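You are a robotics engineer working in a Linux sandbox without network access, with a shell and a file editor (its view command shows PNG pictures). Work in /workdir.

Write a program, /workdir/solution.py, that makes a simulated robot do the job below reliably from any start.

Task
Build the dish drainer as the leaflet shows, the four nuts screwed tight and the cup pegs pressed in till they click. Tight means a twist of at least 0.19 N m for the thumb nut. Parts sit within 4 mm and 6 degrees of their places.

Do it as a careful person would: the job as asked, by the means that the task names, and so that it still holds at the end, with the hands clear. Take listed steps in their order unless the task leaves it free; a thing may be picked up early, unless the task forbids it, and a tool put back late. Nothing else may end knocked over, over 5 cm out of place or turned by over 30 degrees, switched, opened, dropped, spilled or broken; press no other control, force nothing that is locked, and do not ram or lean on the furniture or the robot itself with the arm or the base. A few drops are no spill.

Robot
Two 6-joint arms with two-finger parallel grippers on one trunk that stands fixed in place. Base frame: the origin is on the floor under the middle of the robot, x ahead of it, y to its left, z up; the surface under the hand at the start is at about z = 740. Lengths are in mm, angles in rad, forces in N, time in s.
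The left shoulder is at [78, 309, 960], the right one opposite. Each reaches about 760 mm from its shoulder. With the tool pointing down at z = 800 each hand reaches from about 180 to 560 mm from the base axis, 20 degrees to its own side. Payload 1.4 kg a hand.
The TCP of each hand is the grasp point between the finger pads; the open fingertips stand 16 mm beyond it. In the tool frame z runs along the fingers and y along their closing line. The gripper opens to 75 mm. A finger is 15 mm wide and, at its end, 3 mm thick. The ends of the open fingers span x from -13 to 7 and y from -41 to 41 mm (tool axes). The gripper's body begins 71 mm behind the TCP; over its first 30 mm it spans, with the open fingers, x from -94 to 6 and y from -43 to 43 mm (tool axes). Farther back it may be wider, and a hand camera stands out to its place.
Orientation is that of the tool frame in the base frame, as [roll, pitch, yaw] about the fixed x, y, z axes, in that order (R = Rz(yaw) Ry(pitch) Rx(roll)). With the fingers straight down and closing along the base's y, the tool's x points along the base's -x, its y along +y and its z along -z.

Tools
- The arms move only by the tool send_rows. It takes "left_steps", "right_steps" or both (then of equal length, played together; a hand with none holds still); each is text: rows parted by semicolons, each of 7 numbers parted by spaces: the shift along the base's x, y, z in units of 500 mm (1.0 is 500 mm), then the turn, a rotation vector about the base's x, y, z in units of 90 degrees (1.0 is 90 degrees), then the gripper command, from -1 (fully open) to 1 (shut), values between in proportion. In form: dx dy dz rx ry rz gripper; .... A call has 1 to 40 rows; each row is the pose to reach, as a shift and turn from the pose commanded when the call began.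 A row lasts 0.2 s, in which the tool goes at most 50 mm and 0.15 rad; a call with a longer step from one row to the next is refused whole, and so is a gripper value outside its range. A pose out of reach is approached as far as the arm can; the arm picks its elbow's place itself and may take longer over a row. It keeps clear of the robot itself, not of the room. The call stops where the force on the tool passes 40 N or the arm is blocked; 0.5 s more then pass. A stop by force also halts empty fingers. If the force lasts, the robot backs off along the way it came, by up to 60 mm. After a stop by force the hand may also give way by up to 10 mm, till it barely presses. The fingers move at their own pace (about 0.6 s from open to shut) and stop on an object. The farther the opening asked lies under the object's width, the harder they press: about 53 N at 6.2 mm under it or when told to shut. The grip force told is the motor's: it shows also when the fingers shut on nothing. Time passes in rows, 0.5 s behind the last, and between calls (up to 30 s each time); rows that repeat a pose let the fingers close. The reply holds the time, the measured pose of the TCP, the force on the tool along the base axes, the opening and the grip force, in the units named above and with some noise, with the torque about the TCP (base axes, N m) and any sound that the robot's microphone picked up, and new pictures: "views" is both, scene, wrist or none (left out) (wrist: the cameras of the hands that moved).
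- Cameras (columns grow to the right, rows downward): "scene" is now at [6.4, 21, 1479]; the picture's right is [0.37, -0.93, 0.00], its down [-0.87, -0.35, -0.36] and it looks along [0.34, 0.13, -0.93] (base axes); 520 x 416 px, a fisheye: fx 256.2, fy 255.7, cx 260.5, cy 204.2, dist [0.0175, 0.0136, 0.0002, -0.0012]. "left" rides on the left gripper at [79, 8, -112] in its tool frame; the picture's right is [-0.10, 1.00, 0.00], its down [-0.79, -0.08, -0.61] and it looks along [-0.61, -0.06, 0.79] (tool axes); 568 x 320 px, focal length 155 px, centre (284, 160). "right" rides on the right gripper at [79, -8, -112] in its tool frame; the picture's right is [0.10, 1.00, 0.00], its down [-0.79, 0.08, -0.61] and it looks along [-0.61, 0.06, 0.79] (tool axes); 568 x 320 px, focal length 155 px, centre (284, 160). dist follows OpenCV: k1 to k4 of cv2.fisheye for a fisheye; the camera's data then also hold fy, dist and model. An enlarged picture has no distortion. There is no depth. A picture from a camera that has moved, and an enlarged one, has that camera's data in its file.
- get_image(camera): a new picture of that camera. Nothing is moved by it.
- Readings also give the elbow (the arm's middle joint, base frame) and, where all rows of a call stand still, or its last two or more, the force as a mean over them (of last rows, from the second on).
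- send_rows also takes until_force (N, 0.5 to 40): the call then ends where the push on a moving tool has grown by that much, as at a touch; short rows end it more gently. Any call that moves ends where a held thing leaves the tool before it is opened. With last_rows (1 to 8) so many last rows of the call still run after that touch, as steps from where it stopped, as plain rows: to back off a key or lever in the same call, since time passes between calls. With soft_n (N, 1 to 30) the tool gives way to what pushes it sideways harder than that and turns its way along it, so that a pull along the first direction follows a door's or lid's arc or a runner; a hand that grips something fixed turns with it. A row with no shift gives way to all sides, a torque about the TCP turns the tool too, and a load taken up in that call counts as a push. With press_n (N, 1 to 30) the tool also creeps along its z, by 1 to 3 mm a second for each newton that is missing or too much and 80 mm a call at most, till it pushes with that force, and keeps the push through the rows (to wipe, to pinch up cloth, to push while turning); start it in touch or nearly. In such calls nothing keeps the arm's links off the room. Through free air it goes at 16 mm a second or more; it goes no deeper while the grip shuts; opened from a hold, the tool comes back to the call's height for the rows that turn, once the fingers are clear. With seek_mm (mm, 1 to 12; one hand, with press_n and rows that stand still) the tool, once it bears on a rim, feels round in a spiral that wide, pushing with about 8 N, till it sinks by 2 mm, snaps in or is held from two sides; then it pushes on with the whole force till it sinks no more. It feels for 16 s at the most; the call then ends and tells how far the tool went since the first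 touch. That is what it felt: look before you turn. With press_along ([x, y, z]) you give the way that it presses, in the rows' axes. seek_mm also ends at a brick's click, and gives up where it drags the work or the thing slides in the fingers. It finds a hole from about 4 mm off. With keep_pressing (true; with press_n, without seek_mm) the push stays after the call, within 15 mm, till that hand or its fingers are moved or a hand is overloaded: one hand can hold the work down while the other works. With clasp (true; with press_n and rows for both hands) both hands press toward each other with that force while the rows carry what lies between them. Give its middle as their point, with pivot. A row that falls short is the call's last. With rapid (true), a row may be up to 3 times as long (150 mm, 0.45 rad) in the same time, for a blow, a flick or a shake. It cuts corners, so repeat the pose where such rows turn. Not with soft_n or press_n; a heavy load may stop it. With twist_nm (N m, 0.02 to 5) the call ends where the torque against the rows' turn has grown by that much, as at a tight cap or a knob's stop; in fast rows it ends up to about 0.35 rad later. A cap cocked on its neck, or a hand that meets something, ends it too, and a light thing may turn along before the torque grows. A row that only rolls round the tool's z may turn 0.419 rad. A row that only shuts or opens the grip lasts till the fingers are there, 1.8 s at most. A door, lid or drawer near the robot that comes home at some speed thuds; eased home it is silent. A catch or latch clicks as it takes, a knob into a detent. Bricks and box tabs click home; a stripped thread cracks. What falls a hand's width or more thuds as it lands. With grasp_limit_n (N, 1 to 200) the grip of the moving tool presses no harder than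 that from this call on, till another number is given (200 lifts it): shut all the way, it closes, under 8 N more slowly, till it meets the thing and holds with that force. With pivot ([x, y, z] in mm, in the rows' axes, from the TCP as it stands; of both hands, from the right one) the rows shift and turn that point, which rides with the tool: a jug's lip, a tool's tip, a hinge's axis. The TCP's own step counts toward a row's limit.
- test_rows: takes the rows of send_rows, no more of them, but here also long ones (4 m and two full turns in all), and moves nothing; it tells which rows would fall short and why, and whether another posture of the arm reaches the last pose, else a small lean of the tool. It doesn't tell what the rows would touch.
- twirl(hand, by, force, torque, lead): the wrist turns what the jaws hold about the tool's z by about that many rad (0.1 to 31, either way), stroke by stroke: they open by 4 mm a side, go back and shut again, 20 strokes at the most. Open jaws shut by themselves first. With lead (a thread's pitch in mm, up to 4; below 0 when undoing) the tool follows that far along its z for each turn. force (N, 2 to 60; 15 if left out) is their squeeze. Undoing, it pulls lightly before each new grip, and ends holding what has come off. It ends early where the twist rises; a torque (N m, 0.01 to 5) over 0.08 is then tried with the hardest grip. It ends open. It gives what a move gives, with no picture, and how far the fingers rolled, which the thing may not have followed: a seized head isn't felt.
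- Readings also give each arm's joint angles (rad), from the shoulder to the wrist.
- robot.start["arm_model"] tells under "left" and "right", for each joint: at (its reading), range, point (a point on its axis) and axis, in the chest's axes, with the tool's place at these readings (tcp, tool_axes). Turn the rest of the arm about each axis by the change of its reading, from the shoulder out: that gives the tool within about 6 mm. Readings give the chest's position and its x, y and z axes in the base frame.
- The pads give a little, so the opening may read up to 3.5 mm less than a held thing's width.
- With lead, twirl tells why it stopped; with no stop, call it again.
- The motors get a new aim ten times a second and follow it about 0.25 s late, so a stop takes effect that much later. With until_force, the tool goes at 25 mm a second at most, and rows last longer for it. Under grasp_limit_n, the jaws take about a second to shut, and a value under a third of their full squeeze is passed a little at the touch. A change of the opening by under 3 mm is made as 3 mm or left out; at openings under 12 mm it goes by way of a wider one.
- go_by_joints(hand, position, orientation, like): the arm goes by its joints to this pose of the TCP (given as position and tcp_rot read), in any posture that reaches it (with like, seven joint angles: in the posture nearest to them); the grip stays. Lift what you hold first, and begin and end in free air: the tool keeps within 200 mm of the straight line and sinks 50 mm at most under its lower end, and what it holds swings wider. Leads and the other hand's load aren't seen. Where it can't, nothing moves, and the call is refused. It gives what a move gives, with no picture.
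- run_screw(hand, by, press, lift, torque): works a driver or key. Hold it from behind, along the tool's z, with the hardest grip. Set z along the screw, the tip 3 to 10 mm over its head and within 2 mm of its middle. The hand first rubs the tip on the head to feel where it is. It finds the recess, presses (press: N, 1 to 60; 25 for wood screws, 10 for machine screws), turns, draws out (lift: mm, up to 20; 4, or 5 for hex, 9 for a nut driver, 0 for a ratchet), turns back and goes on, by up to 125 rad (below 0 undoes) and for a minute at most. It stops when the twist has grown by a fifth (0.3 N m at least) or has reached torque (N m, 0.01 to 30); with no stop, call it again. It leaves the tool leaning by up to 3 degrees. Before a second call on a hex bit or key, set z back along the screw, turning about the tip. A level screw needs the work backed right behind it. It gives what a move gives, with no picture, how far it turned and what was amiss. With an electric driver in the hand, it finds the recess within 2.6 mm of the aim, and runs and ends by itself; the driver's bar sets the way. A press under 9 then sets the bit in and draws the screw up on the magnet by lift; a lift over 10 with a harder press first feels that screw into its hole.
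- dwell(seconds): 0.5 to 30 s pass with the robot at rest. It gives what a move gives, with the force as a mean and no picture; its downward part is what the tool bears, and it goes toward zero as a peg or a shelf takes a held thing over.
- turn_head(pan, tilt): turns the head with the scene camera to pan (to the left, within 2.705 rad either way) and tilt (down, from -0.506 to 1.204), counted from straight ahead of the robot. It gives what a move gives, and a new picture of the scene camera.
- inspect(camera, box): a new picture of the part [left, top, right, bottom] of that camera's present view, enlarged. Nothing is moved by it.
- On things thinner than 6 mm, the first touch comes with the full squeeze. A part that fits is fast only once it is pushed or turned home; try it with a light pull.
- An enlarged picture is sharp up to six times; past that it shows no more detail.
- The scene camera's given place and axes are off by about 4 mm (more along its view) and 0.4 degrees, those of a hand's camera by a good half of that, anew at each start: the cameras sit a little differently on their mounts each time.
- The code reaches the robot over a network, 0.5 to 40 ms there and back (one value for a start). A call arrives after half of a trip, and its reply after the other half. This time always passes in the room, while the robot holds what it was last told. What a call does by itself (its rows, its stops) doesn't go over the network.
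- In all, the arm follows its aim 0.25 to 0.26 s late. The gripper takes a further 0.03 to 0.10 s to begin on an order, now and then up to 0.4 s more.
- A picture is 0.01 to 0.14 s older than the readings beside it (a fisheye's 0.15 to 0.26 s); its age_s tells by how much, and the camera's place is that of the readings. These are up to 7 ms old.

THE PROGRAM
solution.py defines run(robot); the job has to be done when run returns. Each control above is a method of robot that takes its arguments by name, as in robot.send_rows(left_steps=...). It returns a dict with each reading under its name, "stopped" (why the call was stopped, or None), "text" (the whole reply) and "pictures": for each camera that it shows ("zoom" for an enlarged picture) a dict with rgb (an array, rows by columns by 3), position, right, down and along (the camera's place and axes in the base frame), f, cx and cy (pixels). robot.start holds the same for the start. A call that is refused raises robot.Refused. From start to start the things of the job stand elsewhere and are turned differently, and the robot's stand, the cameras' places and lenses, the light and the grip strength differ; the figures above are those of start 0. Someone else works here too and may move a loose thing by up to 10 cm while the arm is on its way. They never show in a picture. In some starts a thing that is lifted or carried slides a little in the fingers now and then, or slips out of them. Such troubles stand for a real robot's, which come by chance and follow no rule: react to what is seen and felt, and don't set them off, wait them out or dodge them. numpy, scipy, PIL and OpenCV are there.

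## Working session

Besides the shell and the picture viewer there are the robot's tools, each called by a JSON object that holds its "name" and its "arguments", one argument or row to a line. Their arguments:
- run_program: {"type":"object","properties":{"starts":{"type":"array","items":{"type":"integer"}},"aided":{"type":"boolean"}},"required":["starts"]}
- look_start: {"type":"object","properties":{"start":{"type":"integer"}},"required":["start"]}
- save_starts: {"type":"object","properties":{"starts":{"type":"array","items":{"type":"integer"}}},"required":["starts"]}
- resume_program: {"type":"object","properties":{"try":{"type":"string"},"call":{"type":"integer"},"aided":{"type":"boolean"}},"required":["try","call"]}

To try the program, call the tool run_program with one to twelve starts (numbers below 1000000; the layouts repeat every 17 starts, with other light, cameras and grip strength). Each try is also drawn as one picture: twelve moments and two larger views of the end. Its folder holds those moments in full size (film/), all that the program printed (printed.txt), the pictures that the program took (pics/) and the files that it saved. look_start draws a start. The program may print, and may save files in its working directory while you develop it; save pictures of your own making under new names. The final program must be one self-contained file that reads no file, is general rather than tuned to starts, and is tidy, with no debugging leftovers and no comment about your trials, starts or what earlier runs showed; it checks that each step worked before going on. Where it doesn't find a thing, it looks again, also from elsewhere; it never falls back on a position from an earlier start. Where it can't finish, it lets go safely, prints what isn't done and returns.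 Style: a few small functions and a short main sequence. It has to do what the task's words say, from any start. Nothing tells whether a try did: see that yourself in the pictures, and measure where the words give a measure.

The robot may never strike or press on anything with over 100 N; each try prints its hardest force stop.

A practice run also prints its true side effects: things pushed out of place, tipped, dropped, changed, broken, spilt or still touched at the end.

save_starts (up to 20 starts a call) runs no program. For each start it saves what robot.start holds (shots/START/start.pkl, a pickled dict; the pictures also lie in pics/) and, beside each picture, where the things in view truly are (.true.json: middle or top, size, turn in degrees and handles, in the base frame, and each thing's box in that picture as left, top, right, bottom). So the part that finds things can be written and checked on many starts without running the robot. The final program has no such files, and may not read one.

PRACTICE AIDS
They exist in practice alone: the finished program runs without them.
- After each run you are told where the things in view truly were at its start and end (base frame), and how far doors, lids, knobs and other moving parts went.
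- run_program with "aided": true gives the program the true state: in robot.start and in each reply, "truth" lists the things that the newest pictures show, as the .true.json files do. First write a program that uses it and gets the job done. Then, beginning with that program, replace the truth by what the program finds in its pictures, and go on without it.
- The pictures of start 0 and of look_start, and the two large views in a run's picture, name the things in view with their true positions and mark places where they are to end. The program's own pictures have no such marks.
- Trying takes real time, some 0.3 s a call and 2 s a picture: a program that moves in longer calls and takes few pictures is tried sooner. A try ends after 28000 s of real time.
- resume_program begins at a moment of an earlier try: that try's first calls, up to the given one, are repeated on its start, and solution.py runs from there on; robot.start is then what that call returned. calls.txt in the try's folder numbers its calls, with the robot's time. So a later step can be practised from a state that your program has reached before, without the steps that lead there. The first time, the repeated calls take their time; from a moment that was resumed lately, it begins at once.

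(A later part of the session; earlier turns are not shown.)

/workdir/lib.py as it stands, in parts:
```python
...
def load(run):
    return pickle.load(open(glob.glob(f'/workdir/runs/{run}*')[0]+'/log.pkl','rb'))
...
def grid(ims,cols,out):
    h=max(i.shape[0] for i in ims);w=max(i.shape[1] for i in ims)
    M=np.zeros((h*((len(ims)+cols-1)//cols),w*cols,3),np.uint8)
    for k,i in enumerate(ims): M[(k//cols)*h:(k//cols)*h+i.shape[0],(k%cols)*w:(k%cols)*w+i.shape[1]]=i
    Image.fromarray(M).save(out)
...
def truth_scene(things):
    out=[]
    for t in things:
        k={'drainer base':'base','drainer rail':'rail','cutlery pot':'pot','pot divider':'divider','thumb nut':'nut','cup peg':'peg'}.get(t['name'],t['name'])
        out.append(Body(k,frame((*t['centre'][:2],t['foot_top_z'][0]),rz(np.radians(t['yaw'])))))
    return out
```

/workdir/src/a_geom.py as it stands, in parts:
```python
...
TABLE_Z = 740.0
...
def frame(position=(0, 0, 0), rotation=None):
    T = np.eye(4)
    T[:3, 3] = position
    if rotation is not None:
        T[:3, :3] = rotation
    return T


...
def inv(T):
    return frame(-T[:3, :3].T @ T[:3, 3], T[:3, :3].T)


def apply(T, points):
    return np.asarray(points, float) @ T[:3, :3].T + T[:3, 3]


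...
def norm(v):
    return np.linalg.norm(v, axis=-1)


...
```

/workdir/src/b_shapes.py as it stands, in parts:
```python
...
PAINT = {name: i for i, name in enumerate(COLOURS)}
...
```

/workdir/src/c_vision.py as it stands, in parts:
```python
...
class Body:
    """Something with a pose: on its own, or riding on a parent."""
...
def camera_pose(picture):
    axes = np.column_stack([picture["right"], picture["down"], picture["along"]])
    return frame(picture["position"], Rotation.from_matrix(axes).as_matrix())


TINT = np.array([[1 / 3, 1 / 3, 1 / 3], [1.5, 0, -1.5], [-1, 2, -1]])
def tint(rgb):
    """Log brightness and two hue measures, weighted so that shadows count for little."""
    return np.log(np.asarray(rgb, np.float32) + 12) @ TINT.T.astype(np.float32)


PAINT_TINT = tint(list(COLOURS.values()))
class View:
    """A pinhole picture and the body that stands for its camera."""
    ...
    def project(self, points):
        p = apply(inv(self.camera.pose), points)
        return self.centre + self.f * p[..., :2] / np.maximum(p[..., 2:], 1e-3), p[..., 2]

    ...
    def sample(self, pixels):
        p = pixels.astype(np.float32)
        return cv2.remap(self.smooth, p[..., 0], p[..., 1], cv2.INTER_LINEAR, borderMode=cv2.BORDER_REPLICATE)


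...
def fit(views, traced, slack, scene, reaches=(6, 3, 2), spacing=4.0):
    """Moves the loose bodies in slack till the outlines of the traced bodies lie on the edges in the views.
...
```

```bash
cd /workdir && cat src/c_vision.py src/d_hand.py
```

```text
# ---------------------------------------------------------------- matching the shapes to pictures

class Body:
    """Something with a pose: on its own, or riding on a parent."""

    def __init__(self, kind, local, parent=None):
        self.kind, self.solids = kind, SHAPES.get(kind, [])
        self.local, self.parent = local, parent

    @property
    def pose(self):
        return self.local if self.parent is None else self.parent.pose @ self.local

    @property
    def place(self):
        return self.pose[:3, 3]

    def put(self, pose, parent=None):
        self.local, self.parent = (pose if parent is None else inv(parent.pose) @ pose), parent

    def rides_on(self, other):
        return self is other or (self.parent is not None and self.parent.rides_on(other))


def camera_pose(picture):
    axes = np.column_stack([picture["right"], picture["down"], picture["along"]])
    return frame(picture["position"], Rotation.from_matrix(axes).as_matrix())


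TINT = np.array([[1 / 3, 1 / 3, 1 / 3], [1.5, 0, -1.5], [-1, 2, -1]])


def tint(rgb):
    """Log brightness and two hue measures, weighted so that shadows count for little."""
    return np.log(np.asarray(rgb, np.float32) + 12) @ TINT.T.astype(np.float32)


PAINT_TINT = tint(list(COLOURS.values()))


class View:
    """A pinhole picture and the body that stands for its camera."""

    def __init__(self, picture, camera):
        self.camera, self.rgb = camera, picture["rgb"]
        self.f, self.centre = picture["f"], np.array([picture["cx"], picture["cy"]]) - 0.5
        self.size = np.array(self.rgb.shape[1::-1])
        self.smooth = cv2.GaussianBlur(self.rgb.astype(np.float32), (0, 0), 0.7)

    def project(self, points):
        p = apply(inv(self.camera.pose), points)
        return self.centre + self.f * p[..., :2] / np.maximum(p[..., 2:], 1e-3), p[..., 2]

    def rays(self, pixels):
        xy = (np.asarray(pixels, float) - self.centre) / self.f
        return unit(np.concatenate([xy, np.ones_like(xy[..., :1])], -1)) @ self.camera.pose[:3, :3].T

    def at_height(self, pixels, z):
        d, o = self.rays(pixels), self.camera.place
        return o + d * (z - o[2]) / d[..., 2:]

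    def holds(self, pixels, margin=2):
        return ((pixels > margin) & (pixels < self.size - 1 - margin)).all(-1)

    def sample(self, pixels):
        p = pixels.astype(np.float32)
        return cv2.remap(self.smooth, p[..., 0], p[..., 1], cv2.INTER_LINEAR, borderMode=cv2.BORDER_REPLICATE)


def cast(bodies, origin, rays):
    """Distance and paint of the first thing that each ray meets."""
    depth, paint = np.full(len(rays), 1e5), np.full(len(rays), PAINT["table"])
    for body in bodies:
        T = inv(body.pose)
        o, d = apply(T, origin), rays @ T[:3, :3].T
        for solid in body.solids:
            v = solid.centre - o
            near = np.nonzero(v @ v - (d @ v) ** 2 < solid.radius ** 2)[0]
            if not len(near):
                continue
            rate = d[near] @ solid.planes[:, :3].T + 1e-12
            t = -(solid.planes[:, :3] @ o + solid.planes[:, 3]) / rate
            enter, leave = np.where(rate < 0, t, -1e9).max(1), np.where(rate > 0, t, 1e9).min(1)
            hit = (enter < leave) & (enter > 0) & (enter < depth[near])
            depth[near[hit]], paint[near[hit]] = enter[hit], solid.paint
    return depth, paint


def outline(body, view, spacing):
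    """Points along the outlines of a body's solids, about spacing pixels apart, with the way the outline runs."""
    T = body.pose
    eye = apply(inv(T), view.camera.place)
    ends, paints = [np.zeros((0, 2, 3))], []
    for solid in body.solids:
        if solid.traced:
            front = (solid.planes[:, :3] @ eye + solid.planes[:, 3] > 0)[solid.faces]
            e = solid.ends[front[:, 0] != front[:, 1]]
            wrong_way = np.cross(e[:, 1] - e[:, 0], e[:, 0] - eye) @ (solid.centre - eye) > 0
            e[wrong_way] = e[wrong_way, ::-1]
            ends.append(e)
            paints += [solid.paint] * len(e)
    ends = np.concatenate(ends)
    run = ends[:, 1] - ends[:, 0]
    length = np.cumsum(np.r_[0, norm(run) * view.f / norm(ends.mean(1) - eye) / spacing])
    marks = np.arange(0.5, length[-1])
    i = np.searchsorted(length, marks) - 1
    points = ends[i, 0] + run[i] * ((marks - length[i]) / np.diff(length)[i])[:, None]
    return apply(T, points), unit(run[i]) @ T[:3, :3].T, np.array(paints, int)[i]


class Edges:
    """The stretches of a body's outline that a view should show, and the change of colour across each."""

    def __init__(self, body, view, scene, spacing=4.0):
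        self.body, self.view = body, view
        points, run, paint = outline(body, view, spacing)
        pixels, depth = view.project(points)
        keep = (depth > 20) & view.holds(pixels)
        points, run, paint, pixels = points[keep], run[keep], paint[keep], pixels[keep]
        across = unit(view.project(points + 0.2 * run)[0] - pixels)[:, ::-1] * (1, -1)
        eye = view.camera.place
        depth, seen = cast(scene, eye, view.rays(np.vstack([pixels + k * across for k in (-0.5, 0.5, 2.5)])))
        depth, seen, distance = depth.reshape(3, -1), seen.reshape(3, -1), norm(points - eye)
        keep = ((seen[0] == paint) & (seen[1] != paint) & (seen[1] == seen[2]) & (depth[0] > distance - 12)
                & (depth[1] > distance - 2.5 * distance / view.f - 1))
        change = PAINT_TINT[seen[1]] - PAINT_TINT[paint]
        keep &= norm(change) > 0.35
        self.points, self.across, self.change = apply(inv(body.pose), points[keep]), across[keep], change[keep]

    def pixels(self):
        return self.view.project(apply(self.body.pose, self.points))[0]

    def responses(self, reach):
        """How well the picture shows the expected change of colour, at offsets across the outline."""
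        offsets = np.arange(-reach - 2, reach + 2.5)
        self.start = self.pixels()
        self.colours = self.view.sample(self.start[:, None] + offsets[:, None] * self.across[:, None])
        tints = tint(self.colours)
        step = tints[:, 2:] - tints[:, :-2]
        along = np.einsum("nkc,nc->nk", step, unit(self.change))
        return along * np.clip(along / (norm(step) + 1e-3), 0, 1) / norm(self.change)[:, None]

    def match(self, reach):
        """Finds the picture's edge near each point, to a fraction of a pixel."""
        if not len(self.points):
            self.found, self.good = np.zeros((0, 2)), np.zeros(0, bool)
            return
        response = self.responses(reach)
        inner, rows = response[:, 1:-1], np.arange(len(response))
        peak = (inner >= response[:, :-2]) & (inner >= response[:, 2:])
        score = np.where(peak, np.minimum(inner, 0.5), 0) / (1 + (np.arange(-reach, reach + 1) / (reach + 1)) ** 2)
        k = score.argmax(1)
        near = self.colours[rows[:, None], k[:, None] + np.arange(5)]
        rise = np.maximum(np.einsum("nkc,nc->nk", np.diff(near, axis=1), unit(near[:, 4] - near[:, 0])), 0) ** 2
        offset = k - reach + rise @ np.arange(-1.5, 2) / (rise.sum(1) + 1e-6)
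        self.found, self.good = self.start + offset[:, None] * self.across, score[rows, k] > 0.1

    def misses(self):
        return ((self.found - self.pixels()) * self.across).sum(1)

    def slopes(self, body):
        """How the points move across the outline, in pixels, when a body is nudged."""
        sign = self.body.rides_on(body) - self.view.camera.rides_on(body)
        if not sign:
            return np.zeros((len(self.points), 6))
        world, C, B = apply(self.body.pose, self.points), self.view.camera.pose, body.pose
        p = apply(inv(C), world)
        push = np.c_[self.across, -(self.across * p[:, :2]).sum(1) / p[:, 2]] * (self.view.f / p[:, 2:])
        push = sign * push @ C[:3, :3].T @ B[:3, :3]
        return np.c_[push, np.cross(apply(inv(B), world), push)]


def best_nudge(view, traced, body, steps, scene, blur=1.5, spacing=4.0):
    """Moves a body by that one of the steps which lays the outlines best on the view's edges. Returns its score."""
    edges = [Edges(b, view, scene, spacing) for b in traced]
    count = sum(len(e.points) for e in edges)
    if count < 6:
        return 0.0
    tints = cv2.GaussianBlur(tint(view.rgb), (0, 0), blur)
    slope = np.concatenate(np.gradient(tints, axis=(1, 0)), axis=2) * 2.5 * blur
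    steps = np.asarray(steps, float)
    moves = np.tile(np.eye(4), (len(steps), 1, 1))
    moves[:, :3, :3], moves[:, :3, 3] = rot(steps[:, 3:]), steps[:, :3]
    moves = body.pose @ moves @ inv(body.pose)
    to_camera = inv(view.camera.pose) @ (np.linalg.inv(moves) if view.camera.rides_on(body) else moves)
    score = np.zeros(len(steps))
    for e in edges:
        points = apply(e.body.pose, e.points)
        p = points @ to_camera[:, :3, :3].transpose(0, 2, 1) + to_camera[:, None, :3, 3]
        pixels = view.centre + view.f * p[..., :2] / np.maximum(p[..., 2:], 1)
        u, v = np.moveaxis(np.clip(pixels.round(), 0, view.size - 1).astype(int), -1, 0)
        want = (e.across[:, :, None] * e.change[:, None] / norm(e.change)[:, None, None] ** 2).reshape(-1, 6)
        score += (np.clip(np.einsum("snk,nk->sn", slope[v, u], want), -0.2, 0.6) * view.holds(pixels)).sum(1)
    body.local = nudged(body.local, steps[score.argmax()])
    return score.max() / count / 0.6


def lattice(*spans):
    """Steps on a grid: for each of the six numbers (reach, count), or 0."""
    return np.array(list(itertools.product(*[np.linspace(-s[0], s[0], s[1]) if s else [0.0] for s in spans])))


def loose(body, *spreads):
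    """Says how far (mm and rad, in its own axes) a body may lie from where it is now believed to be."""
    return body, body.local, np.ravel(spreads)


def fit(views, traced, slack, scene, reaches=(6, 3, 2), spacing=4.0):
    """Moves the loose bodies in slack till the outlines of the traced bodies lie on the edges in the views.
    Returns the share of each outline that was found, and how firmly the pictures fix the first loose body."""
    free, believed, spreads = zip(*slack)
    stiffness = 1 / np.maximum(np.concatenate(spreads), 1e-6) ** 2
    for reach in reaches:
        edges = [Edges(body, view, scene, spacing) for view in views for body in traced]
        for e in edges:
            e.match(reach)
        good = np.concatenate([e.good for e in edges])
        for width in np.maximum(reach * np.array([0.6, 0.4, 0.25, 0.15]), 0.6):
            miss = np.concatenate([e.misses() for e in edges])
            J = np.vstack([np.hstack([e.slopes(body) for body in free]) for e in edges])
            weighted = J.T * (good * 0.3 / (1 + (miss / width) ** 2) ** 2)
            pull = np.concatenate([gap(body.local, T) for body, T in zip(free, believed)])
            step = np.linalg.solve(weighted @ J + np.diag(stiffness), weighted @ miss + stiffness * pull)
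            for body, part in zip(free, step.reshape(-1, 6)):
                body.local = nudged(body.local, part)
    share = {}
    for body in traced:
        hits = np.concatenate([e.good & (abs(e.misses()) < 1.5) for e in edges if e.body is body])
        share[body] = hits.sum() / max(len(hits), 8)
    fit.edges = edges  # DEV
    return share, (weighted @ J)[:6, :6]


# ---------------------------------------------------------------- one arm with its gripper and camera

FULL_OPENING = 75.0
TOOL_TO_WRIST = frame(-WRIST_TO_TCP)
PLAY = np.array([1.0, 1.0, 1.0, 0.009, 0.009, 0.009])
UNKNOWN_ARM = np.array([7.0, 7.0, 7.0, 0.06, 0.06, 0.05])


def tool_pose(point, heading=0.0, tilt=0.0):
    """Fingers down at a point, the camera looking toward the heading, the tips leaning that way by the tilt."""
    return frame(point, rz(heading) @ ry(-tilt) @ DOWN)


def eased(count):
    u = np.arange(1, count + 1) / count
    return 0.3 * u + 0.7 * (u - np.sin(2 * np.pi * u) / (2 * np.pi))


class Hand:
    """Poses given to its methods are true ones; the joints' zero errors and play lie between them and the readings."""

    def __init__(self, robot, name):
        self.robot, self.name = robot, name
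        self.zero, self.shift, self.play = np.zeros(6), np.zeros(3), np.eye(4)
        self.spread, self.sightings = UNKNOWN_ARM, []
        self.wrist = Body("wrist", np.eye(4))
        self.tool = Body("palm", inv(TOOL_TO_WRIST), self.wrist)
        self.fingers = [Body(kind, np.eye(4), self.tool) for kind in ("finger+", "finger-")]
        self.bodies, self.held, self.grip = [self.tool] + self.fingers, None, -1.0
        self.note(robot.start)
        self.aim = self.read
        self.camera = Body("camera", inv(self.read) @ camera_pose(robot.start["pictures"][name]), self.tool)

    def note(self, reply):
        """Takes in the readings of a reply."""
        self.reply, key = reply, self.name + "_"
        self.read = frame(reply[key + "position"], Rotation.from_euler("xyz", reply[key + "tcp_rot"]).as_matrix())
        self.opening, self.force = reply[key + "opening"], np.array(reply[key + "contact_force"])
        self.joints = self.joints_near(self.read, np.delete(reply[key + "joint angles"], 2))
        self.wrist.local = self.true_pose(self.joints) @ self.play @ TOOL_TO_WRIST
        for finger, s in zip(self.fingers, (1, -1)):
            finger.local = frame((0, s * max(self.opening, 0) / 2, 0))
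        return reply

    def joints_near(self, T, otherwise):
        q = joints_for(self.name, T)
        return q if q is not None and abs(q - otherwise).max() < 0.05 else otherwise

    def true_pose(self, joints):
        return shifted(chain(self.name, joints + self.zero)[2], self.shift)

    def joints_to(self, T):
        q = joints_for(self.name, shifted(T, -self.shift))
        return None if q is None else q - self.zero

    def reading_at(self, T):
        """What the arm would read with the tool truly at T."""
        q = self.joints_to(T @ inv(self.play))
        if q is None:
            raise Trouble(f"the {self.name} hand cannot reach {T[:3, 3].round()}")
        return chain(self.name, q)[2]

    @property
    def pose(self):
        return self.tool.pose

    def send(self, aims, **options):
        for i in range(0, len(aims), 40):
            rows = [np.r_[(T[:3, 3] - self.aim[:3, 3]) / 500, rotvec(T @ inv(self.aim)) / (np.pi / 2), self.grip]
                    for T in aims[i:i + 40]]
            text = ";".join(" ".join(f"{v:.6f}" for v in row) for row in rows)
            reply = self.note(self.robot.send_rows(**{self.name + "_steps": text}, **options))
            self.aim = aims[i:i + 40][-1]
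            if reply["stopped"]:
                self.aim = self.read
                break
        return reply

    def glide(self, at, pace, hold=1, **options):
        """Follows the aims at(u), u from 0 to 1, at no more than pace mm a row."""
        marks = [at(u) for u in np.linspace(0, 1, 9)]
        steps = np.array([gap(A, B) for A, B in zip(marks, marks[1:])])
        count = int(8 * 1.7 * max(norm(steps[:, :3]).max() / pace, norm(steps[:, 3:]).max() / min(0.12, pace / 200))) + 1
        return self.send([at(u) for u in eased(count)] + [marks[-1]] * hold, **options)

    def swing(self, route, pace=40):
        """Goes through a list of joint postures."""
        self.play = np.eye(4)
        for goal in route:
            start = self.joints_near(self.aim, self.joints)
            reply = self.glide(lambda u: chain(self.name, start + u * (goal - start))[2], pace, hold=0)
            if reply["stopped"]:
                raise Trouble(f"the {self.name} arm was stopped: {reply['stopped']}")

    def slide(self, aim, pace=20, **options):
        """Moves the aim in a straight line."""
        start, step = self.aim, gap(self.aim, aim)
        return self.glide(lambda u: nudged(start, u * step), pace, **options)

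    def go(self, T, pace=20, **options):
        return self.slide(self.reading_at(T), pace, **options)

    def settle(self, T, point=None, within=0.3, tries=4):
        """Goes to T and takes out what the joints' friction leaves, till a point that rides with the tool is in place."""
        goal = self.reading_at(T)
        point = np.zeros(3) if point is None else apply(inv(T), point)
        self.slide(goal if norm(goal[:3, 3] - self.read[:3, 3]) > 3 else self.aim @ inv(self.read) @ goal, 10)
        for _ in range(tries):
            miss = apply(goal, point) - apply(self.read, point)
            if norm(miss * (1, 1, 0.5)) < within:
                break
            self.send([shifted(self.aim, 0.8 * miss)])

    def set_opening(self, width, **options):
        self.grip = float(np.clip(1 - 2 * width / FULL_OPENING, -1, 1))
        return self.send([self.aim] * 2, **options)

    def view(self):
        reply = self.send([self.aim], views="wrist")
        return View(reply["pictures"][self.name], self.camera)

    def keep_play(self):
        """Keeps what a picture has shown about the tool's pose for the next small moves."""
        self.play = inv(self.true_pose(self.joints)) @ self.pose

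    def learn(self, information):
        """Refits the joints' zero errors with one more sighting: the tool's pose now, known to that information."""
        noise = np.linalg.inv(information + 1e-6 * np.eye(6)) + np.diag(PLAY ** 2)
        self.sightings.append((self.joints, self.wrist.pose, np.linalg.inv(noise)))
        prior = np.diag(1 / np.array([0.02, 0.02, 0.02, 0.06, 0.04, 0.04, 4, 4, 1.5]) ** 2)
        for _ in range(3):
            H, g = prior.copy(), -prior @ np.r_[self.zero, self.shift]
            for q, seen, weight in self.sightings:
                points, axes, T = chain(self.name, q + self.zero)
                W = shifted(T, self.shift) @ TOOL_TO_WRIST
                R = W[:3, :3]
                J = np.block([[R.T @ np.cross(axes, points[5] - points).T, R.T], [R.T @ axes.T, np.zeros((3, 3))]])
                miss = gap(W, seen)
                weight = weight / (1 + miss @ weight @ miss / 30)
                H, g = H + J.T @ weight @ J, g + J.T @ weight @ miss
            step = np.linalg.solve(H, g)
            self.zero, self.shift = self.zero + step[:6], self.shift + step[6:]
        self.play = np.eye(4)
        self.note(self.reply)


def enlarge(robot, name, view, points, margin=6.0):
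    """An enlarged view around some points; None if they lie outside the view."""
    pixels, depth = view.project(np.reshape(points, (-1, 3)))
    pixels = pixels[(depth > 20) & view.holds(pixels, 0)]
    if not len(pixels):
        return None
    low, high = pixels.min(0) - margin, pixels.max(0) + margin
    half = view.size / 2 * np.clip(((high - low) / view.size).max(), 1 / 6, 1)
    middle = np.clip((low + high) / 2, half, view.size - half)
    box = [int(v) for v in np.r_[middle - half, middle + half]]
    return View(robot.inspect(camera=name, box=box)["pictures"]["zoom"], view.camera)
```

```bash
cd /workdir && cat dev.py dev2.py lib.py mk.sh t11.py exp10.py
```

```text
import pickle, time
class Log:
    def __init__(s,robot): s.r=robot; s.start=robot.start; s.log=[('start',{},robot.start)]; s.Refused=robot.Refused
    def __getattr__(s,n):
        f=getattr(s.r,n)
        def g(**k):
            r=f(**k); s.log.append((n,k,r)); return r
        return g
    def save(s): pickle.dump(s.log,open('log.pkl','wb'))
np.set_printoptions(precision=1,suppress=True,linewidth=200)
def truth_scene(things):
    S=[]
    for t in things:
        k={'drainer base':'base','drainer rail':'rail','cutlery pot':'pot','pot divider':'divider','thumb nut':'nut','cup peg':'peg'}.get(t['name'],t['name'])
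        S.append(Body(k,frame((*t['centre'][:2],t['foot_top_z'][0]),rz(np.radians(t['yaw'])))))
    hs=[b for b in S if 'hoop' in b.kind]; pg=[b for b in S if b.kind=='peg'][0]
    S=[b for b in S if b.kind!='peg' or b is pg]
    c=np.mean([b.place for b in hs],0); S.append(Body('hoop holder',on_table(c[0],c[1],yaw_of(hs[0].pose))))
    a=yaw_of(pg.pose)+np.pi/2; u=np.array([np.cos(a),np.sin(a),0])
    S+=[Body('peg',shifted(pg.pose,55*i*u)) for i in (1,2)]+[Body('peg holder',on_table(*(pg.place+55*u)[:2],a))]
    return S
def okq(q,m=0.08): return q is not None and (q>JOINT_RANGE[:,0]+m).all() and (q<JOINT_RANGE[:,1]-m).all() and q[2]>0.6
def park(h): h.swing([h.joints_to(tool_pose((200,520*SIDE[h.name],1020),0.9*SIDE[h.name]))])
def calib(robot,h,S,n=8):
    base=S[0]; rng=np.random.default_rng(0); k=0
    h.set_opening(60); v=h.view()
    sl=[loose(h.camera,2,2,2,.003,.003,.003)]
    C=h.camera.local
    fit([v],h.fingers,sl,S+h.bodies,(4,3,2),2)
    vs=[enlarge(robot,h.name,v,[apply(f.pose,(0,0,z)) for f in h.fingers for z in(16,-20)])]
    sh,_=fit(vs,h.fingers,sl,S+h.bodies,(5,3,2))
    print('camera',gap(C,h.camera.local)*[1,1,1,1e3,1e3,1e3],list(sh.values()))
    while k<n:
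        az=np.arctan2(*(base.place-shoulder(h.name))[1::-1])
        T=tool_pose(base.place+[rng.uniform(-170,30),rng.uniform(-120,120),rng.uniform(170,210)],az+[0,1.5,-1.5,0.7,-.7,1.8,-1.8,0][k%8],rng.uniform(-.2,.4))
        q=h.joints_to(T)
        if not okq(q) or (apply(inv(T@h.camera.local),base.place)@[0,0,1]/norm(apply(inv(T@h.camera.local),base.place)))<0.88: continue
        k+=1
        h.swing([q]); h.send([h.aim])
        v=h.view(); T0=h.pose; sl=[loose(h.wrist,UNKNOWN_ARM*2)]
        best_nudge(v,[base],h.wrist,lattice(0,0,0,(.12,17),(.12,17),(.09,5)),S+h.bodies,blur=2,spacing=6)
        fit([v],[base],sl,S+h.bodies,(6,4,3))
        vs=[enlarge(robot,h.name,v,apply(base.pose,corners(x,(-110,110),(0,40)))) for x in((-150,0),(0,150))]
        sh,info=fit([x for x in vs if x],[base],sl,S+h.bodies,(4,3,2))
        print(h.name,'share %.2f'%sh[base],h.pose[:3,3]-T0[:3,3],rotvec(h.pose@inv(T0))*1e3)
        h.learn(info*.1)
    print('zero',h.zero*1e3,h.shift)
SHOTS=[]
def keep(views,bodies,scene,tag=''):
    for v in views:
        im=v.rgb.copy()
        for b in bodies:
            for p in Edges(b,v,scene,3).pixels().round().astype(int):
                if v.holds(p,0): im[p[1],p[0]]=(255,0,255)
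        cv2.putText(im,f'{len(SHOTS)} {tag}',(4,14),0,.5,(255,255,0),1)
        cv2.imwrite(f's{len(SHOTS):03d}.png',im[...,::-1]); SHOTS.append(tag)
def save_state(S,H,name='state.pkl'):
    for h in H: h.robot=None
    pickle.dump((S,H),open(name,'wb'))
def sight(h,S,traced,slack,spots,tag='',reach=5):
    sc=S+h.bodies; v=h.view()
    slack=[loose(h.wrist,PLAY*1.5)]+slack
    fit([v],traced,slack,sc,(reach,3,2),3)
    vs=[v]+[z for z in (enlarge(h.robot,h.name,v,apply(b.pose,p)) for b,p in spots) if z]
    sh,info=fit(vs,traced,slack,sc,(5,3,2))
    h.keep_play()
    if tag!='line' or min(sh.values())<.8: print(tag,{b.kind:round(float(s),2) for b,s in sh.items()},*[f'{b.kind}:{gap(T,b.local)*[1,1,1,1e3,1e3,1e3]}' for b,T,_ in slack])
    keep(vs,traced,sc,tag)
    return sh
def up(T,d): return shifted(T,(0,0,d))
def box_of(b): 
    c=np.vstack([s.corners for s in b.solids]); return corners(*zip(c.min(0),c.max(0)))
def pick(h,S,part,T,width,lift,hover=35,force=200):
    G=inv(part.pose)@T
    h.swing([h.joints_to(up(T,lift))]); h.set_opening(width); h.go(up(T,hover))
    for k in range(2):
        sight(h,S,[part],[loose(part,3,3,.1,1e-3,1e-3,.05 if part.kind not in('nut','peg','pot') else 1e-4)],[(part,box_of(part))],'pre '+part.kind)
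        h.settle(up(part.pose@G,hover*(1-k)*.4))
    r=h.set_opening(0,grasp_limit_n=force); r=h.send([h.aim]*3)
    print('grip',h.opening,r[h.name+'_finger_force'],h.force,gap(part.pose@G,h.pose))
    part.put(part.pose,h.tool); h.held=part
    h.go(up(h.pose,lift))
def report(h,goal,tag):
    print(tag,'gap',gap(goal,h.held.pose)*[1,1,1,1e3,1e3,1e3],'lag',h.read[:3,3]-h.aim[:3,3],'F',h.force,h.reply['stopped'],h.reply['text'][h.reply['text'].find('sound'):][:80] if 'sound' in h.reply['text'] else '')
def line_up(h,S,goal,height,traced,spots,inhand):
    base=S[0]; part=h.held
    for k in range(5):
        T=up(base.pose@goal,height)
        h.settle(T@inv(part.local),T[:3,3])
        sight(h,S,traced,[loose(part,inhand),loose(base,.5,.5,.01,1e-4,1e-4,.003)],spots,'line')
        g=gap(up(base.pose@goal,height),part.pose)
        pass
        if norm(g[:2])<.5 and abs(g[5])<.003: break
    report(h,up(base.pose@goal,height),f'lined {k}')
def lower(h,S,goal,heights):
    for d in heights:
        h.go(up(S[0].pose@goal,d)@inv(h.held.local),4); report(h,S[0].pose@goal,f'down {d}')
def let_go(h,S,width,lift):
    part=h.held; part.put(part.pose,S[0]); h.held=None
    h.set_opening(width); h.go(up(h.pose,lift))
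def checkpoint(robot,S,H,name):
    for h in H: h.robot=None
    pickle.dump((S,H),open(name+'.pkl','wb')); print('CHECKPOINT',name,len(robot.log)-1)
    for h in H: h.robot=robot
def restore(robot,run,name):
    import glob
    S,H=pickle.load(open(glob.glob(f'/workdir/runs/{run}*/{name}.pkl')[0],'rb'))
    for h in H: h.robot=robot
    return S,H
import sys
for _c in (Body,Solid,Hand): setattr(sys.modules['__main__'],_c.__name__,_c); _c.__module__='__main__'
def wiggle_down(h,S,goal,start,amp,yaw,press=2.0,rounds=12,rows=10,done=2):
    part=h.held; G=S[0].pose@goal; k0=0; log=[]
    base_aim=h.aim.copy(); z0=h.aim[2,3]; zr0=h.read[2,3]; height=(part.pose[2,3]-G[2,3])
    c=part.pose[:3,3]-h.pose[:3,3]
    z=z0
    for r in range(rounds):
        now=part.pose[2,3]-G[2,3]
        target=h.read[2,3]-press
        aims=[]
        for k in range(rows):
            t=k0+k; 
            a=t*2*np.pi/5.0; d=t*0.27
            s=amp*np.sin(a)*np.array([np.cos(d),np.sin(d),0])
            T=turned(base_aim,(0,0,yaw*np.sin(t*2*np.pi/3.7)),base_aim[:3,3]+c)
            aims.append(shifted(T,s+(0,0,z+(target-z)*min(1,(k+1)/5)-z0)))
        z=target; k0+=rows
        h.send(aims+[shifted(base_aim,(0,0,z-z0))])
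        log.append(part.pose[2,3]-G[2,3])
        if log[-1]<done: break
    print('wiggle',amp,yaw,press,np.array(log),h.force)
    return log[-1]<done
def short(r): 
    return ' | '.join(l for l in r['text'].split('\n') if not l.startswith(('left_','right_','chest','head pan','t:','left joints','right joints')))
def do_rail(h,S,y):
    base=S[0]; rail=h.held; goal=frame((0,y,FLOOR))
    line_up(h,S,goal,36,[rail,base],[],(1,.3,1,.005,.02,.005))
    lower(h,S,goal,[22])
    if wiggle_down(h,S,goal,22,3,.015,2.5,rounds=8,done=15): lower(h,S,goal,[0,-3])
    let_go(h,S,36,100); rail.put(base.pose@goal,base)
import glob, pickle, os
for _f in sorted(glob.glob('/workdir/src/[a-z]_*.py')):
    exec(compile(open(_f).read(),_f,'exec'))
from PIL import Image
np.set_printoptions(precision=2,suppress=True,linewidth=170)
def load(run):
    return pickle.load(open(glob.glob(f'/workdir/runs/{run}*')[0]+'/log.pkl','rb'))
def readpose(r,h): return frame(r[h+'_position'],Rotation.from_euler('xyz',r[h+'_tcp_rot']).as_matrix())
def overlay(view,bodies,scene=None,scale=2,allo=False,edges=None):
    im=cv2.resize(view.rgb,None,fx=scale,fy=scale,interpolation=cv2.INTER_CUBIC)
    def dots(px,col):
        for p in px:
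            x,y=((p+0.5)*scale-0.5).round().astype(int)
            if 0<=x<im.shape[1] and 0<=y<im.shape[0]: im[y,x]=col; 
    for b in bodies:
        if allo:
            for s in b.solids:
                old=s.traced; s.traced=True
            P,_,_=outline(b,view,2.0); px,d=view.project(P); dots(px[d>20],(255,0,255))
        else:
            e=Edges(b,view,scene or bodies,1.5); dots(e.pixels(),(255,0,255))
    return im
def grid(ims,cols,out):
    h=max(i.shape[0] for i in ims);w=max(i.shape[1] for i in ims)
    M=np.zeros((h*((len(ims)+cols-1)//cols),w*cols,3),np.uint8)
    for k,i in enumerate(ims): M[(k//cols)*h:(k//cols)*h+i.shape[0],(k%cols)*w:(k%cols)*w+i.shape[1]]=i
    Image.fromarray(M).save(out)
def hand_bodies(T,opening):
    tool=Body('palm',T)
    return [tool,Body('finger+',frame((0,opening/2,0)),tool),Body('finger-',frame((0,-opening/2,0)),tool)]
def truth_scene(things):
    out=[]
    for t in things:
        k={'drainer base':'base','drainer rail':'rail','cutlery pot':'pot','pot divider':'divider','thumb nut':'nut','cup peg':'peg'}.get(t['name'],t['name'])
        out.append(Body(k,frame((*t['centre'][:2],t['foot_top_z'][0]),rz(np.radians(t['yaw'])))))
    return out
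#!/bin/bash
# mk.sh UPTO extra.py...  : src/[a-UPTO]_*.py + dev.py + extras -> solution.py
u=$1; shift
( cat src/[a-$u]_*.py; cat dev.py; for f in "$@"; do cat $f; done ) > solution.py
from lib import *
GRID=3.
X,Y=np.mgrid[100:1000:GRID,-750:750:GRID]; P=np.dstack([X,Y,np.full_like(X,740)])
ims=[]
for d in sorted(glob.glob('runs/022_*'))+['runs/021_start14']:
    L=pickle.load(open(d+'/log.pkl','rb'))
    Z=[r['pictures']['zoom'] for n,k,r in L if n=='inspect']
    M=np.zeros(P.shape,np.float32); best=np.zeros(P.shape[:2])
    for z in Z:
        v=View(z,Body('camera',camera_pose(z))); px,_=v.project(P); s=np.minimum(px,v.size-1-px).min(-1)
        m=s>best; M[m]=v.sample(px)[m]; best[m]=s[m]
    t=tint(M); core=(X>330)&(X<700)&(abs(Y)<450)
    t0=np.median(t[core],0); dd=t-t0
    plain=(norm(dd[...,1:])<.2)&(dd[...,0]>-.6)&(best>0)
    sm=lambda a:cv2.GaussianBlur(a.astype(np.float32),(0,0),12)
    dd-=sm(dd*plain[...,None])/(sm(plain)[...,None]+.02)
    import json
    T=L[0][2]['truth']
    S=truth_scene(T); out=[]
    for k,p in (('base',(0,30,8)),('rail',(0,0,20)),('nut',(0,0,8)),('pot',(0,0,30)),('divider',(0,0,20)),('low hoop',(0,0,82)),('tall hoop',(0,0,117))):
        b=[b for b in S if b.kind==k]
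        if b:
            q=apply(b[0].pose,p); c=v.camera.place; q=c+(q-c)*(740-c[2])/(q[2]-c[2]); out.append(f'{k[:4]} {dd[int((q[0]-100)/3),int((q[1]+750)/3)]}')
    print(d[-2:],t0,*out)
    ims.append(np.clip(128+np.dstack([dd[...,1]*250,dd[...,0]*120,dd[...,2]*250]),0,255).astype(np.uint8)[::-1,::-1])
grid(ims,3,'v/a.png')
def run(robot):
    robot=Log(robot); S,H=restore(robot,'018','nut'); base=S[0]; L,R=H; h=R
    rails=[b for b in S if b.kind=='rail']; nut=h.held
    goal=frame((125,78,FLOOR+20))
    def truth():
        r=h.send([h.aim],views='wrist'); return [(t['centre'],t['foot_top_z'],t['yaw']) for t in r['truth'] if 'nut' in t['name'] and t['centre'][2]>760]
    def tq(): return np.array(h.reply[h.name+'_torque'])*100
    try:
        wiggle_down(h,S,goal,16,2,0,2.5,rounds=4)
        T0=h.pose; c=(base.pose@goal)[:3,3]; print(truth(),T0[:3,3]-c)
        head=np.arctan2(-T0[1,0],-T0[0,0]); z=T0[2,3]
        def at(a,dz=0): return tool_pose((c[0],c[1],z+dz),a)
        def turn(a0,a1,dz0,dz1,pace=24,**o): return h.glide(lambda u:h.reading_at(at(a0+(a1-a0)*u,dz0+(dz1-dz0)*u)),pace,**o)
        h.set_opening(34); turn(head,2.2,0,0); h.held=None
        for k in range(22):
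            h.set_opening(0,grasp_limit_n=25); h.send([h.aim]*2); z0=h.pose[2,3]; w=h.opening
            r=turn(2.2,-.3,-1,-1.5,twist_nm=0.25)
            lag=rotvec(h.read@inv(h.aim))[2]
            print(k,'w',w,h.opening,'pos',h.pose[:3,3]-c,'lag %.3f'%lag,tq(),h.force,short(r)[:150] if r['stopped'] else '',end=' ')
            a=np.arctan2(-h.pose[1,0],-h.pose[0,0]); z=min(z,h.pose[2,3]+.5)
            h.set_opening(34); print(truth())
            if r['stopped']: n=locals().get('n',0)+1
            if locals().get('n',0)>=3: break
            turn(a,2.2,0,0)
        v=h.view(); keep([enlarge(robot,h.name,v,apply(base.pose@goal,corners((-25,25),(-25,25),(0,25))))],[],[])
    finally: robot.save()
```

View /workdir/v/a.png

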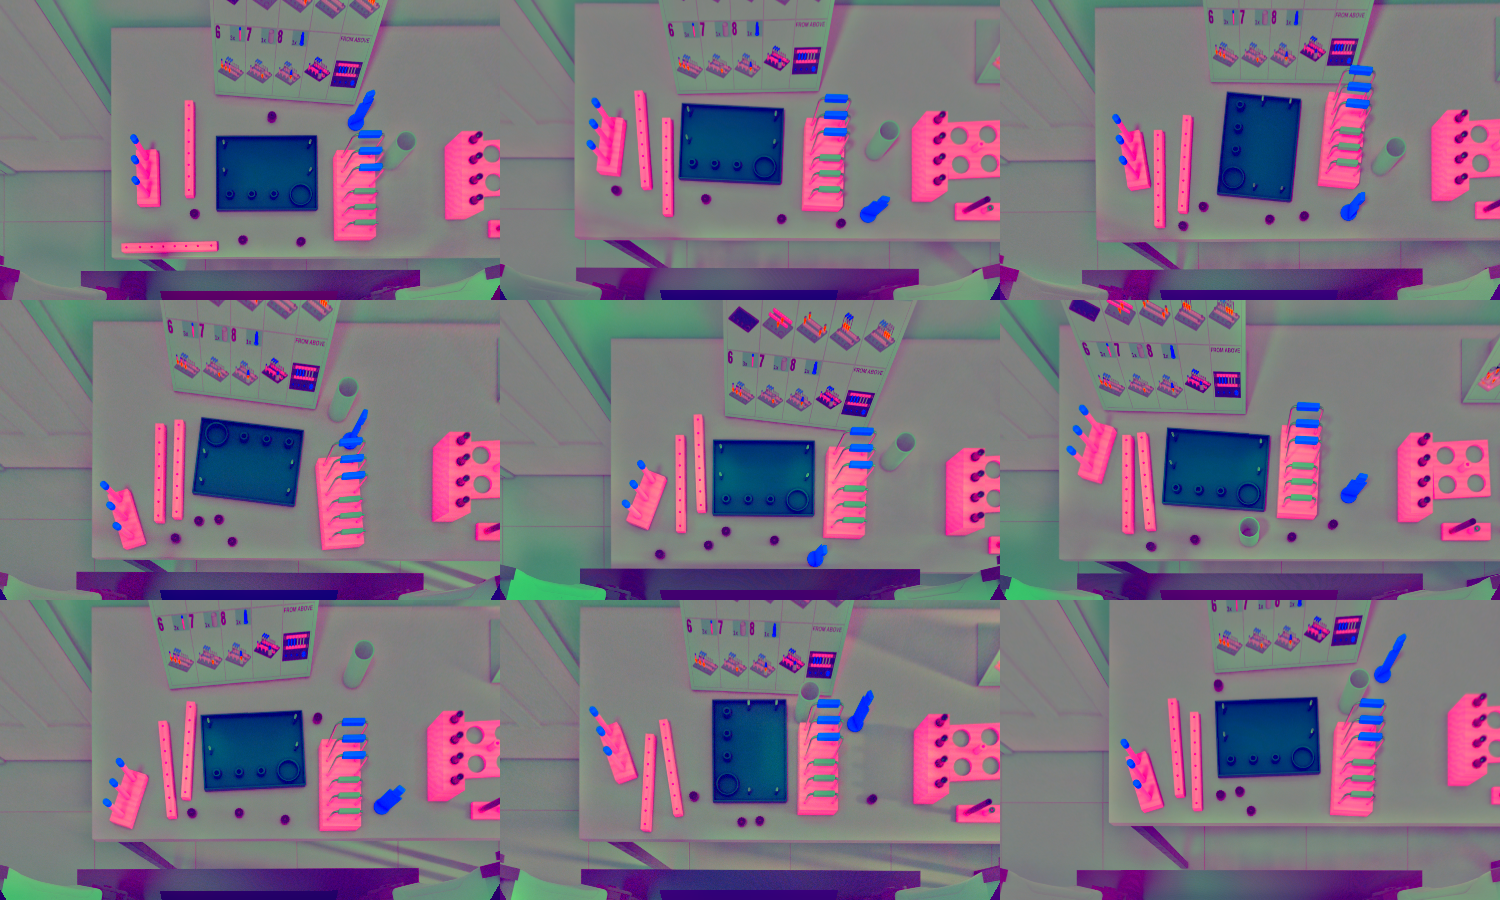

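View /workdir/start0/pics/000_scene.png

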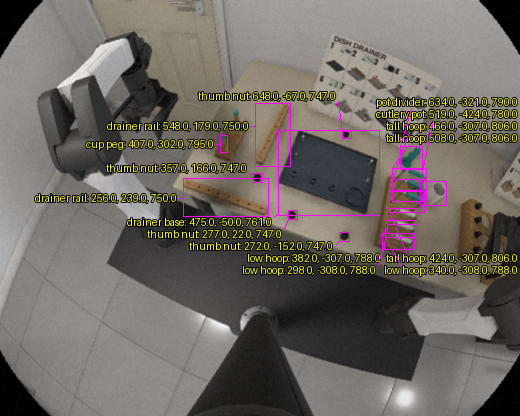

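```bash
cd /workdir && cat exp12.py t10.py; ls runs; cat shots/0/pics/*scene.true.json | head -c 2500
```

```text
def run(robot):
    robot=Log(robot)
    H=[Hand(robot,n) for n in SIDE]
    for h in H:
        s=SIDE[h.name]
        h.swing([h.joints_to(tool_pose(shoulder(h.name)+(50,s*220,70),1.35*s))])
    robot.turn_head(pan=0.0,tilt=1.0)
    for top in (100,200):
        for left in (55,155,255,355):
            robot.inspect(camera='scene',box=[left,top,left+110,top+110])
    robot.save()
from lib import *
from scipy.optimize import least_squares
L=load('009')
class R: start=L[0][2]
H={n:Hand(R,n) for n in SIDE}; S=truth_scene(R.start['truth']); base=S[0]; V=[]
for n,k,r in L:
    if n=='send_rows' and r.get('pictures'):
        hn=list(r['pictures'])[0]; h=H[hn]; h.note(r); v=View(r['pictures'][hn],h.camera); sl=[loose(h.wrist,UNKNOWN_ARM*2)]
        best_nudge(v,[base],h.wrist,lattice(0,0,0,(.12,17),(.12,17),(.09,5)),S+h.bodies,blur=2,spacing=6)
        fit([v],[base],sl,S+h.bodies,(6,4,3,2)); v.camera=Body('camera',h.camera.pose); V.append(v)
# (view, pixel, which edge)
def P(i,x,y): return (i,np.array([x-568*(i%3),y-320*(i//3)],float))
top=[P(2,1136,52),P(2,1350,192),P(3,10,427),P(3,500,372),P(11,1560,1122),P(11,1400,1185),P(7,1100,750),P(7,950,818),P(0,70,150),P(0,73,20)]
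bot=[P(2,1136,12),P(2,1350,160),P(11,1600,1080),P(7,1100,712),P(0,100,40),P(0,80,150)]
for nm,pts in (('top',top),('bot',bot)):
    def res(x):
        o=[]
        for i,p in pts:
            d=V[i].rays(p); c=V[i].camera.place; o.append(((x[0]-c[0])*d[2]-(x[1]-c[2])*d[0])/np.hypot(d[0],d[2]))
        return o
    r=least_squares(res,[150,890],loss='soft_l1',f_scale=2); print(nm,r.x,r.fun)
    if nm=='top': zt=r.x[1]
for i,p in (P(1,1027,168),P(11,1670,1130),P(0,67,195)): print(V[i].at_height(p,zt))
ims=[]
for i in (1,2,7,11):
    v=V[i]; im=cv2.resize(v.rgb,None,fx=1.5,fy=1.5,interpolation=cv2.INTER_CUBIC); im=(255*(im/255.)**.6).astype(np.uint8)
    for (x,z,y),col in (((154,893,406),(255,0,255)),((154,853,406),(0,255,255))):
        pts=np.vstack([np.c_[np.full(400,x),np.linspace(-y,y,400),np.full(400,z)]]+[np.c_[np.linspace(-50,x,60),np.full(60,s*y),np.full(60,z)] for s in(1,-1)])
        px,d=v.project(pts)
        for p in px[d>20]: cv2.circle(im,tuple(int(a) for a in (p+.5)*1.5),1,col,-1)
    ims.append(im)
grid(ims,2,'v/a.png')
002_start1
003_start0
004_start0
005_start0
006_start0
007_start0
007_start13
007_start9
008_start26
008_start43
008_start60
008_start9
009_start9
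010_start9
011_start9
012_start9
013_start9
014_start9
015_start9
016_start9
017_start9
018_start9
019_start9
020_start9
021_start14
022_start17
022_start19
022_start20
022_start23
022_start24
022_start25
022_start27
022_start32
{"time_s": 0.0, "things": [{"name": "drainer base", "centre": [475.0, -50.0, 761.0], "size": [300.0, 220.0, 41.0], "yaw": -90.0, "tilt": 0, "foot_top_z": [740.0, 781.0], "box": [278, 130, 379, 215]}, {"name": "drainer rail", "centre": [548.0, 179.0, 750.0], "size": [280.0, 24.0, 20.0], "yaw": 0.0, "tilt": 0, "foot_top_z": [740.0, 760.0], "box": [255, 103, 290, 166]}, {"name": "drainer rail", "centre": [256.0, 239.0, 750.0], "size": [280.0, 24.0, 20.0], "yaw": 91.0, "tilt": 0, "foot_top_z": [740.0, 760.0], "box": [183, 178, 268, 216]}, {"name": "tall hoop", "centre": [508.0, -307.0, 806.0], "size": [12.0, 88.0, 122.0], "yaw": 0.0, "tilt": 0, "foot_top_z": [745.0, 867.0], "box": [392, 168, 426, 190]}, {"name": "tall hoop", "centre": [466.0, -307.0, 806.0], "size": [12.0, 88.0, 122.0], "yaw": 0.0, "tilt": 0, "foot_top_z": [745.0, 867.0], "box": [392, 179, 426, 201]}, {"name": "tall hoop", "centre": [424.0, -307.0, 806.0], "size": [12.0, 88.0, 122.0], "yaw": 0.0, "tilt": 0, "foot_top_z": [745.0, 867.0], "box": [389, 191, 424, 212]}, {"name": "low hoop", "centre": [382.0, -307.0, 788.0], "size": [12.0, 88.0, 87.0], "yaw": 0.0, "tilt": 0, "foot_top_z": [745.0, 832.0], "box": [387, 208, 417, 224]}, {"name": "low hoop", "centre": [340.0, -308.0, 788.0], "size": [12.0, 88.0, 87.0], "yaw": 0.0, "tilt": 0, "foot_top_z": [745.0, 832.0], "box": [385, 220, 415, 237]}, {"name": "low hoop", "centre": [298.0, -308.0, 788.0], "size": [12.0, 88.0, 87.0], "yaw": 0.0, "tilt": 0, "foot_top_z": [745.0, 832.0], "box": [382, 233, 414, 249]}, {"name": "cutlery pot", "centre":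 [519.0, -424.0, 780.0], "size": [56.0, 56.0, 80.0], "yaw": -160.0, "tilt": 0, "foot_top_z": [740.0, 820.0], "box": [420, 181, 446, 205]}, {"name": "pot divider", "centre": [634.0, -321.0, 790.0], "size": [47.0, 47.0, 100.0], "yaw": 112.0, "tilt": 0, "foot_top_z": [740.0, 840.0], "box": [400, 146, 422, 169]}, {"name": "thumb nut", "centre": [648.0, -67.0, 747.0], "size": [26.0, 26.0, 14.0], "yaw": -29.0, "tilt": 0, "foot_top_z": [740.0, 754.0], "box": [342, 131, 351, 138]}, {"name": "thumb nut", "centre": [357.0, 166.0, 747.0], "size": [26.0, 26.0, 14.0], "yaw": 50.0, "tilt": 0, "foot_top_z": [740.0, 754.0], "box": [253, 173, 262, 182]}, {"name": "thumb nut", "centre": [277.0, 22.0, 747.0], "size": [26.0, 26.0, 14.0], "yaw": 33.0, "tilt": 0, "foot_top_z": [740.0, 754.0], "box": [288, 210, 297, 219]}, {"name": "thumb nut", "centre": [272.0, -152.0, 747.0], "size": [26.0, 26.0, 14.0], "yaw": 106.0, "tilt": 0, "fo
```

```bash
cd /workdir
cat > src/e_survey.py <<'E'
# ---------------------------------------------------------------- finding things on the table

CELL, MAP_CORNER, MAP_SIZE = 2.0, np.array([1000.0, 750.0]), (450, 750)
MAP = np.dstack([*(MAP_CORNER[:, None, None] - CELL * np.indices(MAP_SIZE)), np.full(MAP_SIZE, TABLE_Z)])


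def blur(image, mm):
    return cv2.GaussianBlur(image.astype(np.float32), (0, 0), mm / CELL)


def top_view(views):
    """Views from one eye, merged into one that looks straight down and evenly lit. Its pixels are the map's cells."""
    rgb, best = np.zeros(MAP.shape, np.float32), np.zeros(MAP_SIZE)
    for view in views:
        pixels, depth = view.project(MAP)
        inside = np.minimum(pixels, view.size - 1 - pixels).min(-1) * (depth > 0)
        better = inside > best
        rgb[better], best[better] = view.sample(pixels)[better], inside[better]
    tints = tint(rgb)
    tints -= np.median(tints[(best > 0) & (abs(MAP[..., :2] - (520, 0)) < (190, 450)).all(-1)], axis=0)
    plain = (norm(tints[..., 1:]) < 0.2) & (tints[..., 0] > -0.6) & (best > 0)
    tints -= blur(tints * plain[..., None], 60) / (blur(plain, 60)[..., None] + 0.02)
    tints[best == 0] = 0
    rgb = np.exp((tints + PAINT_TINT[PAINT["table"]]) @ np.linalg.inv(TINT).T) - 12
    eye = views[0].camera.place
    cy, cx = (MAP_CORNER - eye[:2]) / CELL + 0.5
    camera = Body("camera", frame(eye, [[0, -1, 0], [-1, 0, 0], [0, 0, -1]]))
    return View({"rgb": rgb.clip(0, 255).astype(np.uint8), "f": (eye[2] - TABLE_Z) / CELL, "cx": cx, "cy": cy}, camera)
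E
cat > t12.py <<'E'
from lib import *
def surveys():
    for d in sorted(glob.glob('runs/022_*'))+['runs/021_start14']+sorted(glob.glob('runs/023_*')):
        L=pickle.load(open(d+'/log.pkl','rb'))
        Z=[r['pictures']['zoom'] for n,k,r in L if n=='inspect']
        yield int(d.split('start')[1]),[View(z,Body('camera',camera_pose(z))) for z in Z],L[0][2]['truth']
if __name__=='__main__':
  ims=[]
  for s,V,T in surveys():
    top=top_view(V); p=[b for b in truth_scene(T) if b.kind=='pot']
    if not p: continue
    c=top.project(apply(p[0].pose,(0,0,40)))[0].astype(int)
    ims.append(cv2.resize(top.rgb[c[1]-50:c[1]+50,c[0]-50:c[0]+50],None,fx=3,fy=3,interpolation=cv2.INTER_CUBIC))
  grid(ims,5,'v/a.png')
E
python t12.py; ./mk.sh d exp12.py
```

```text
(no output)
```

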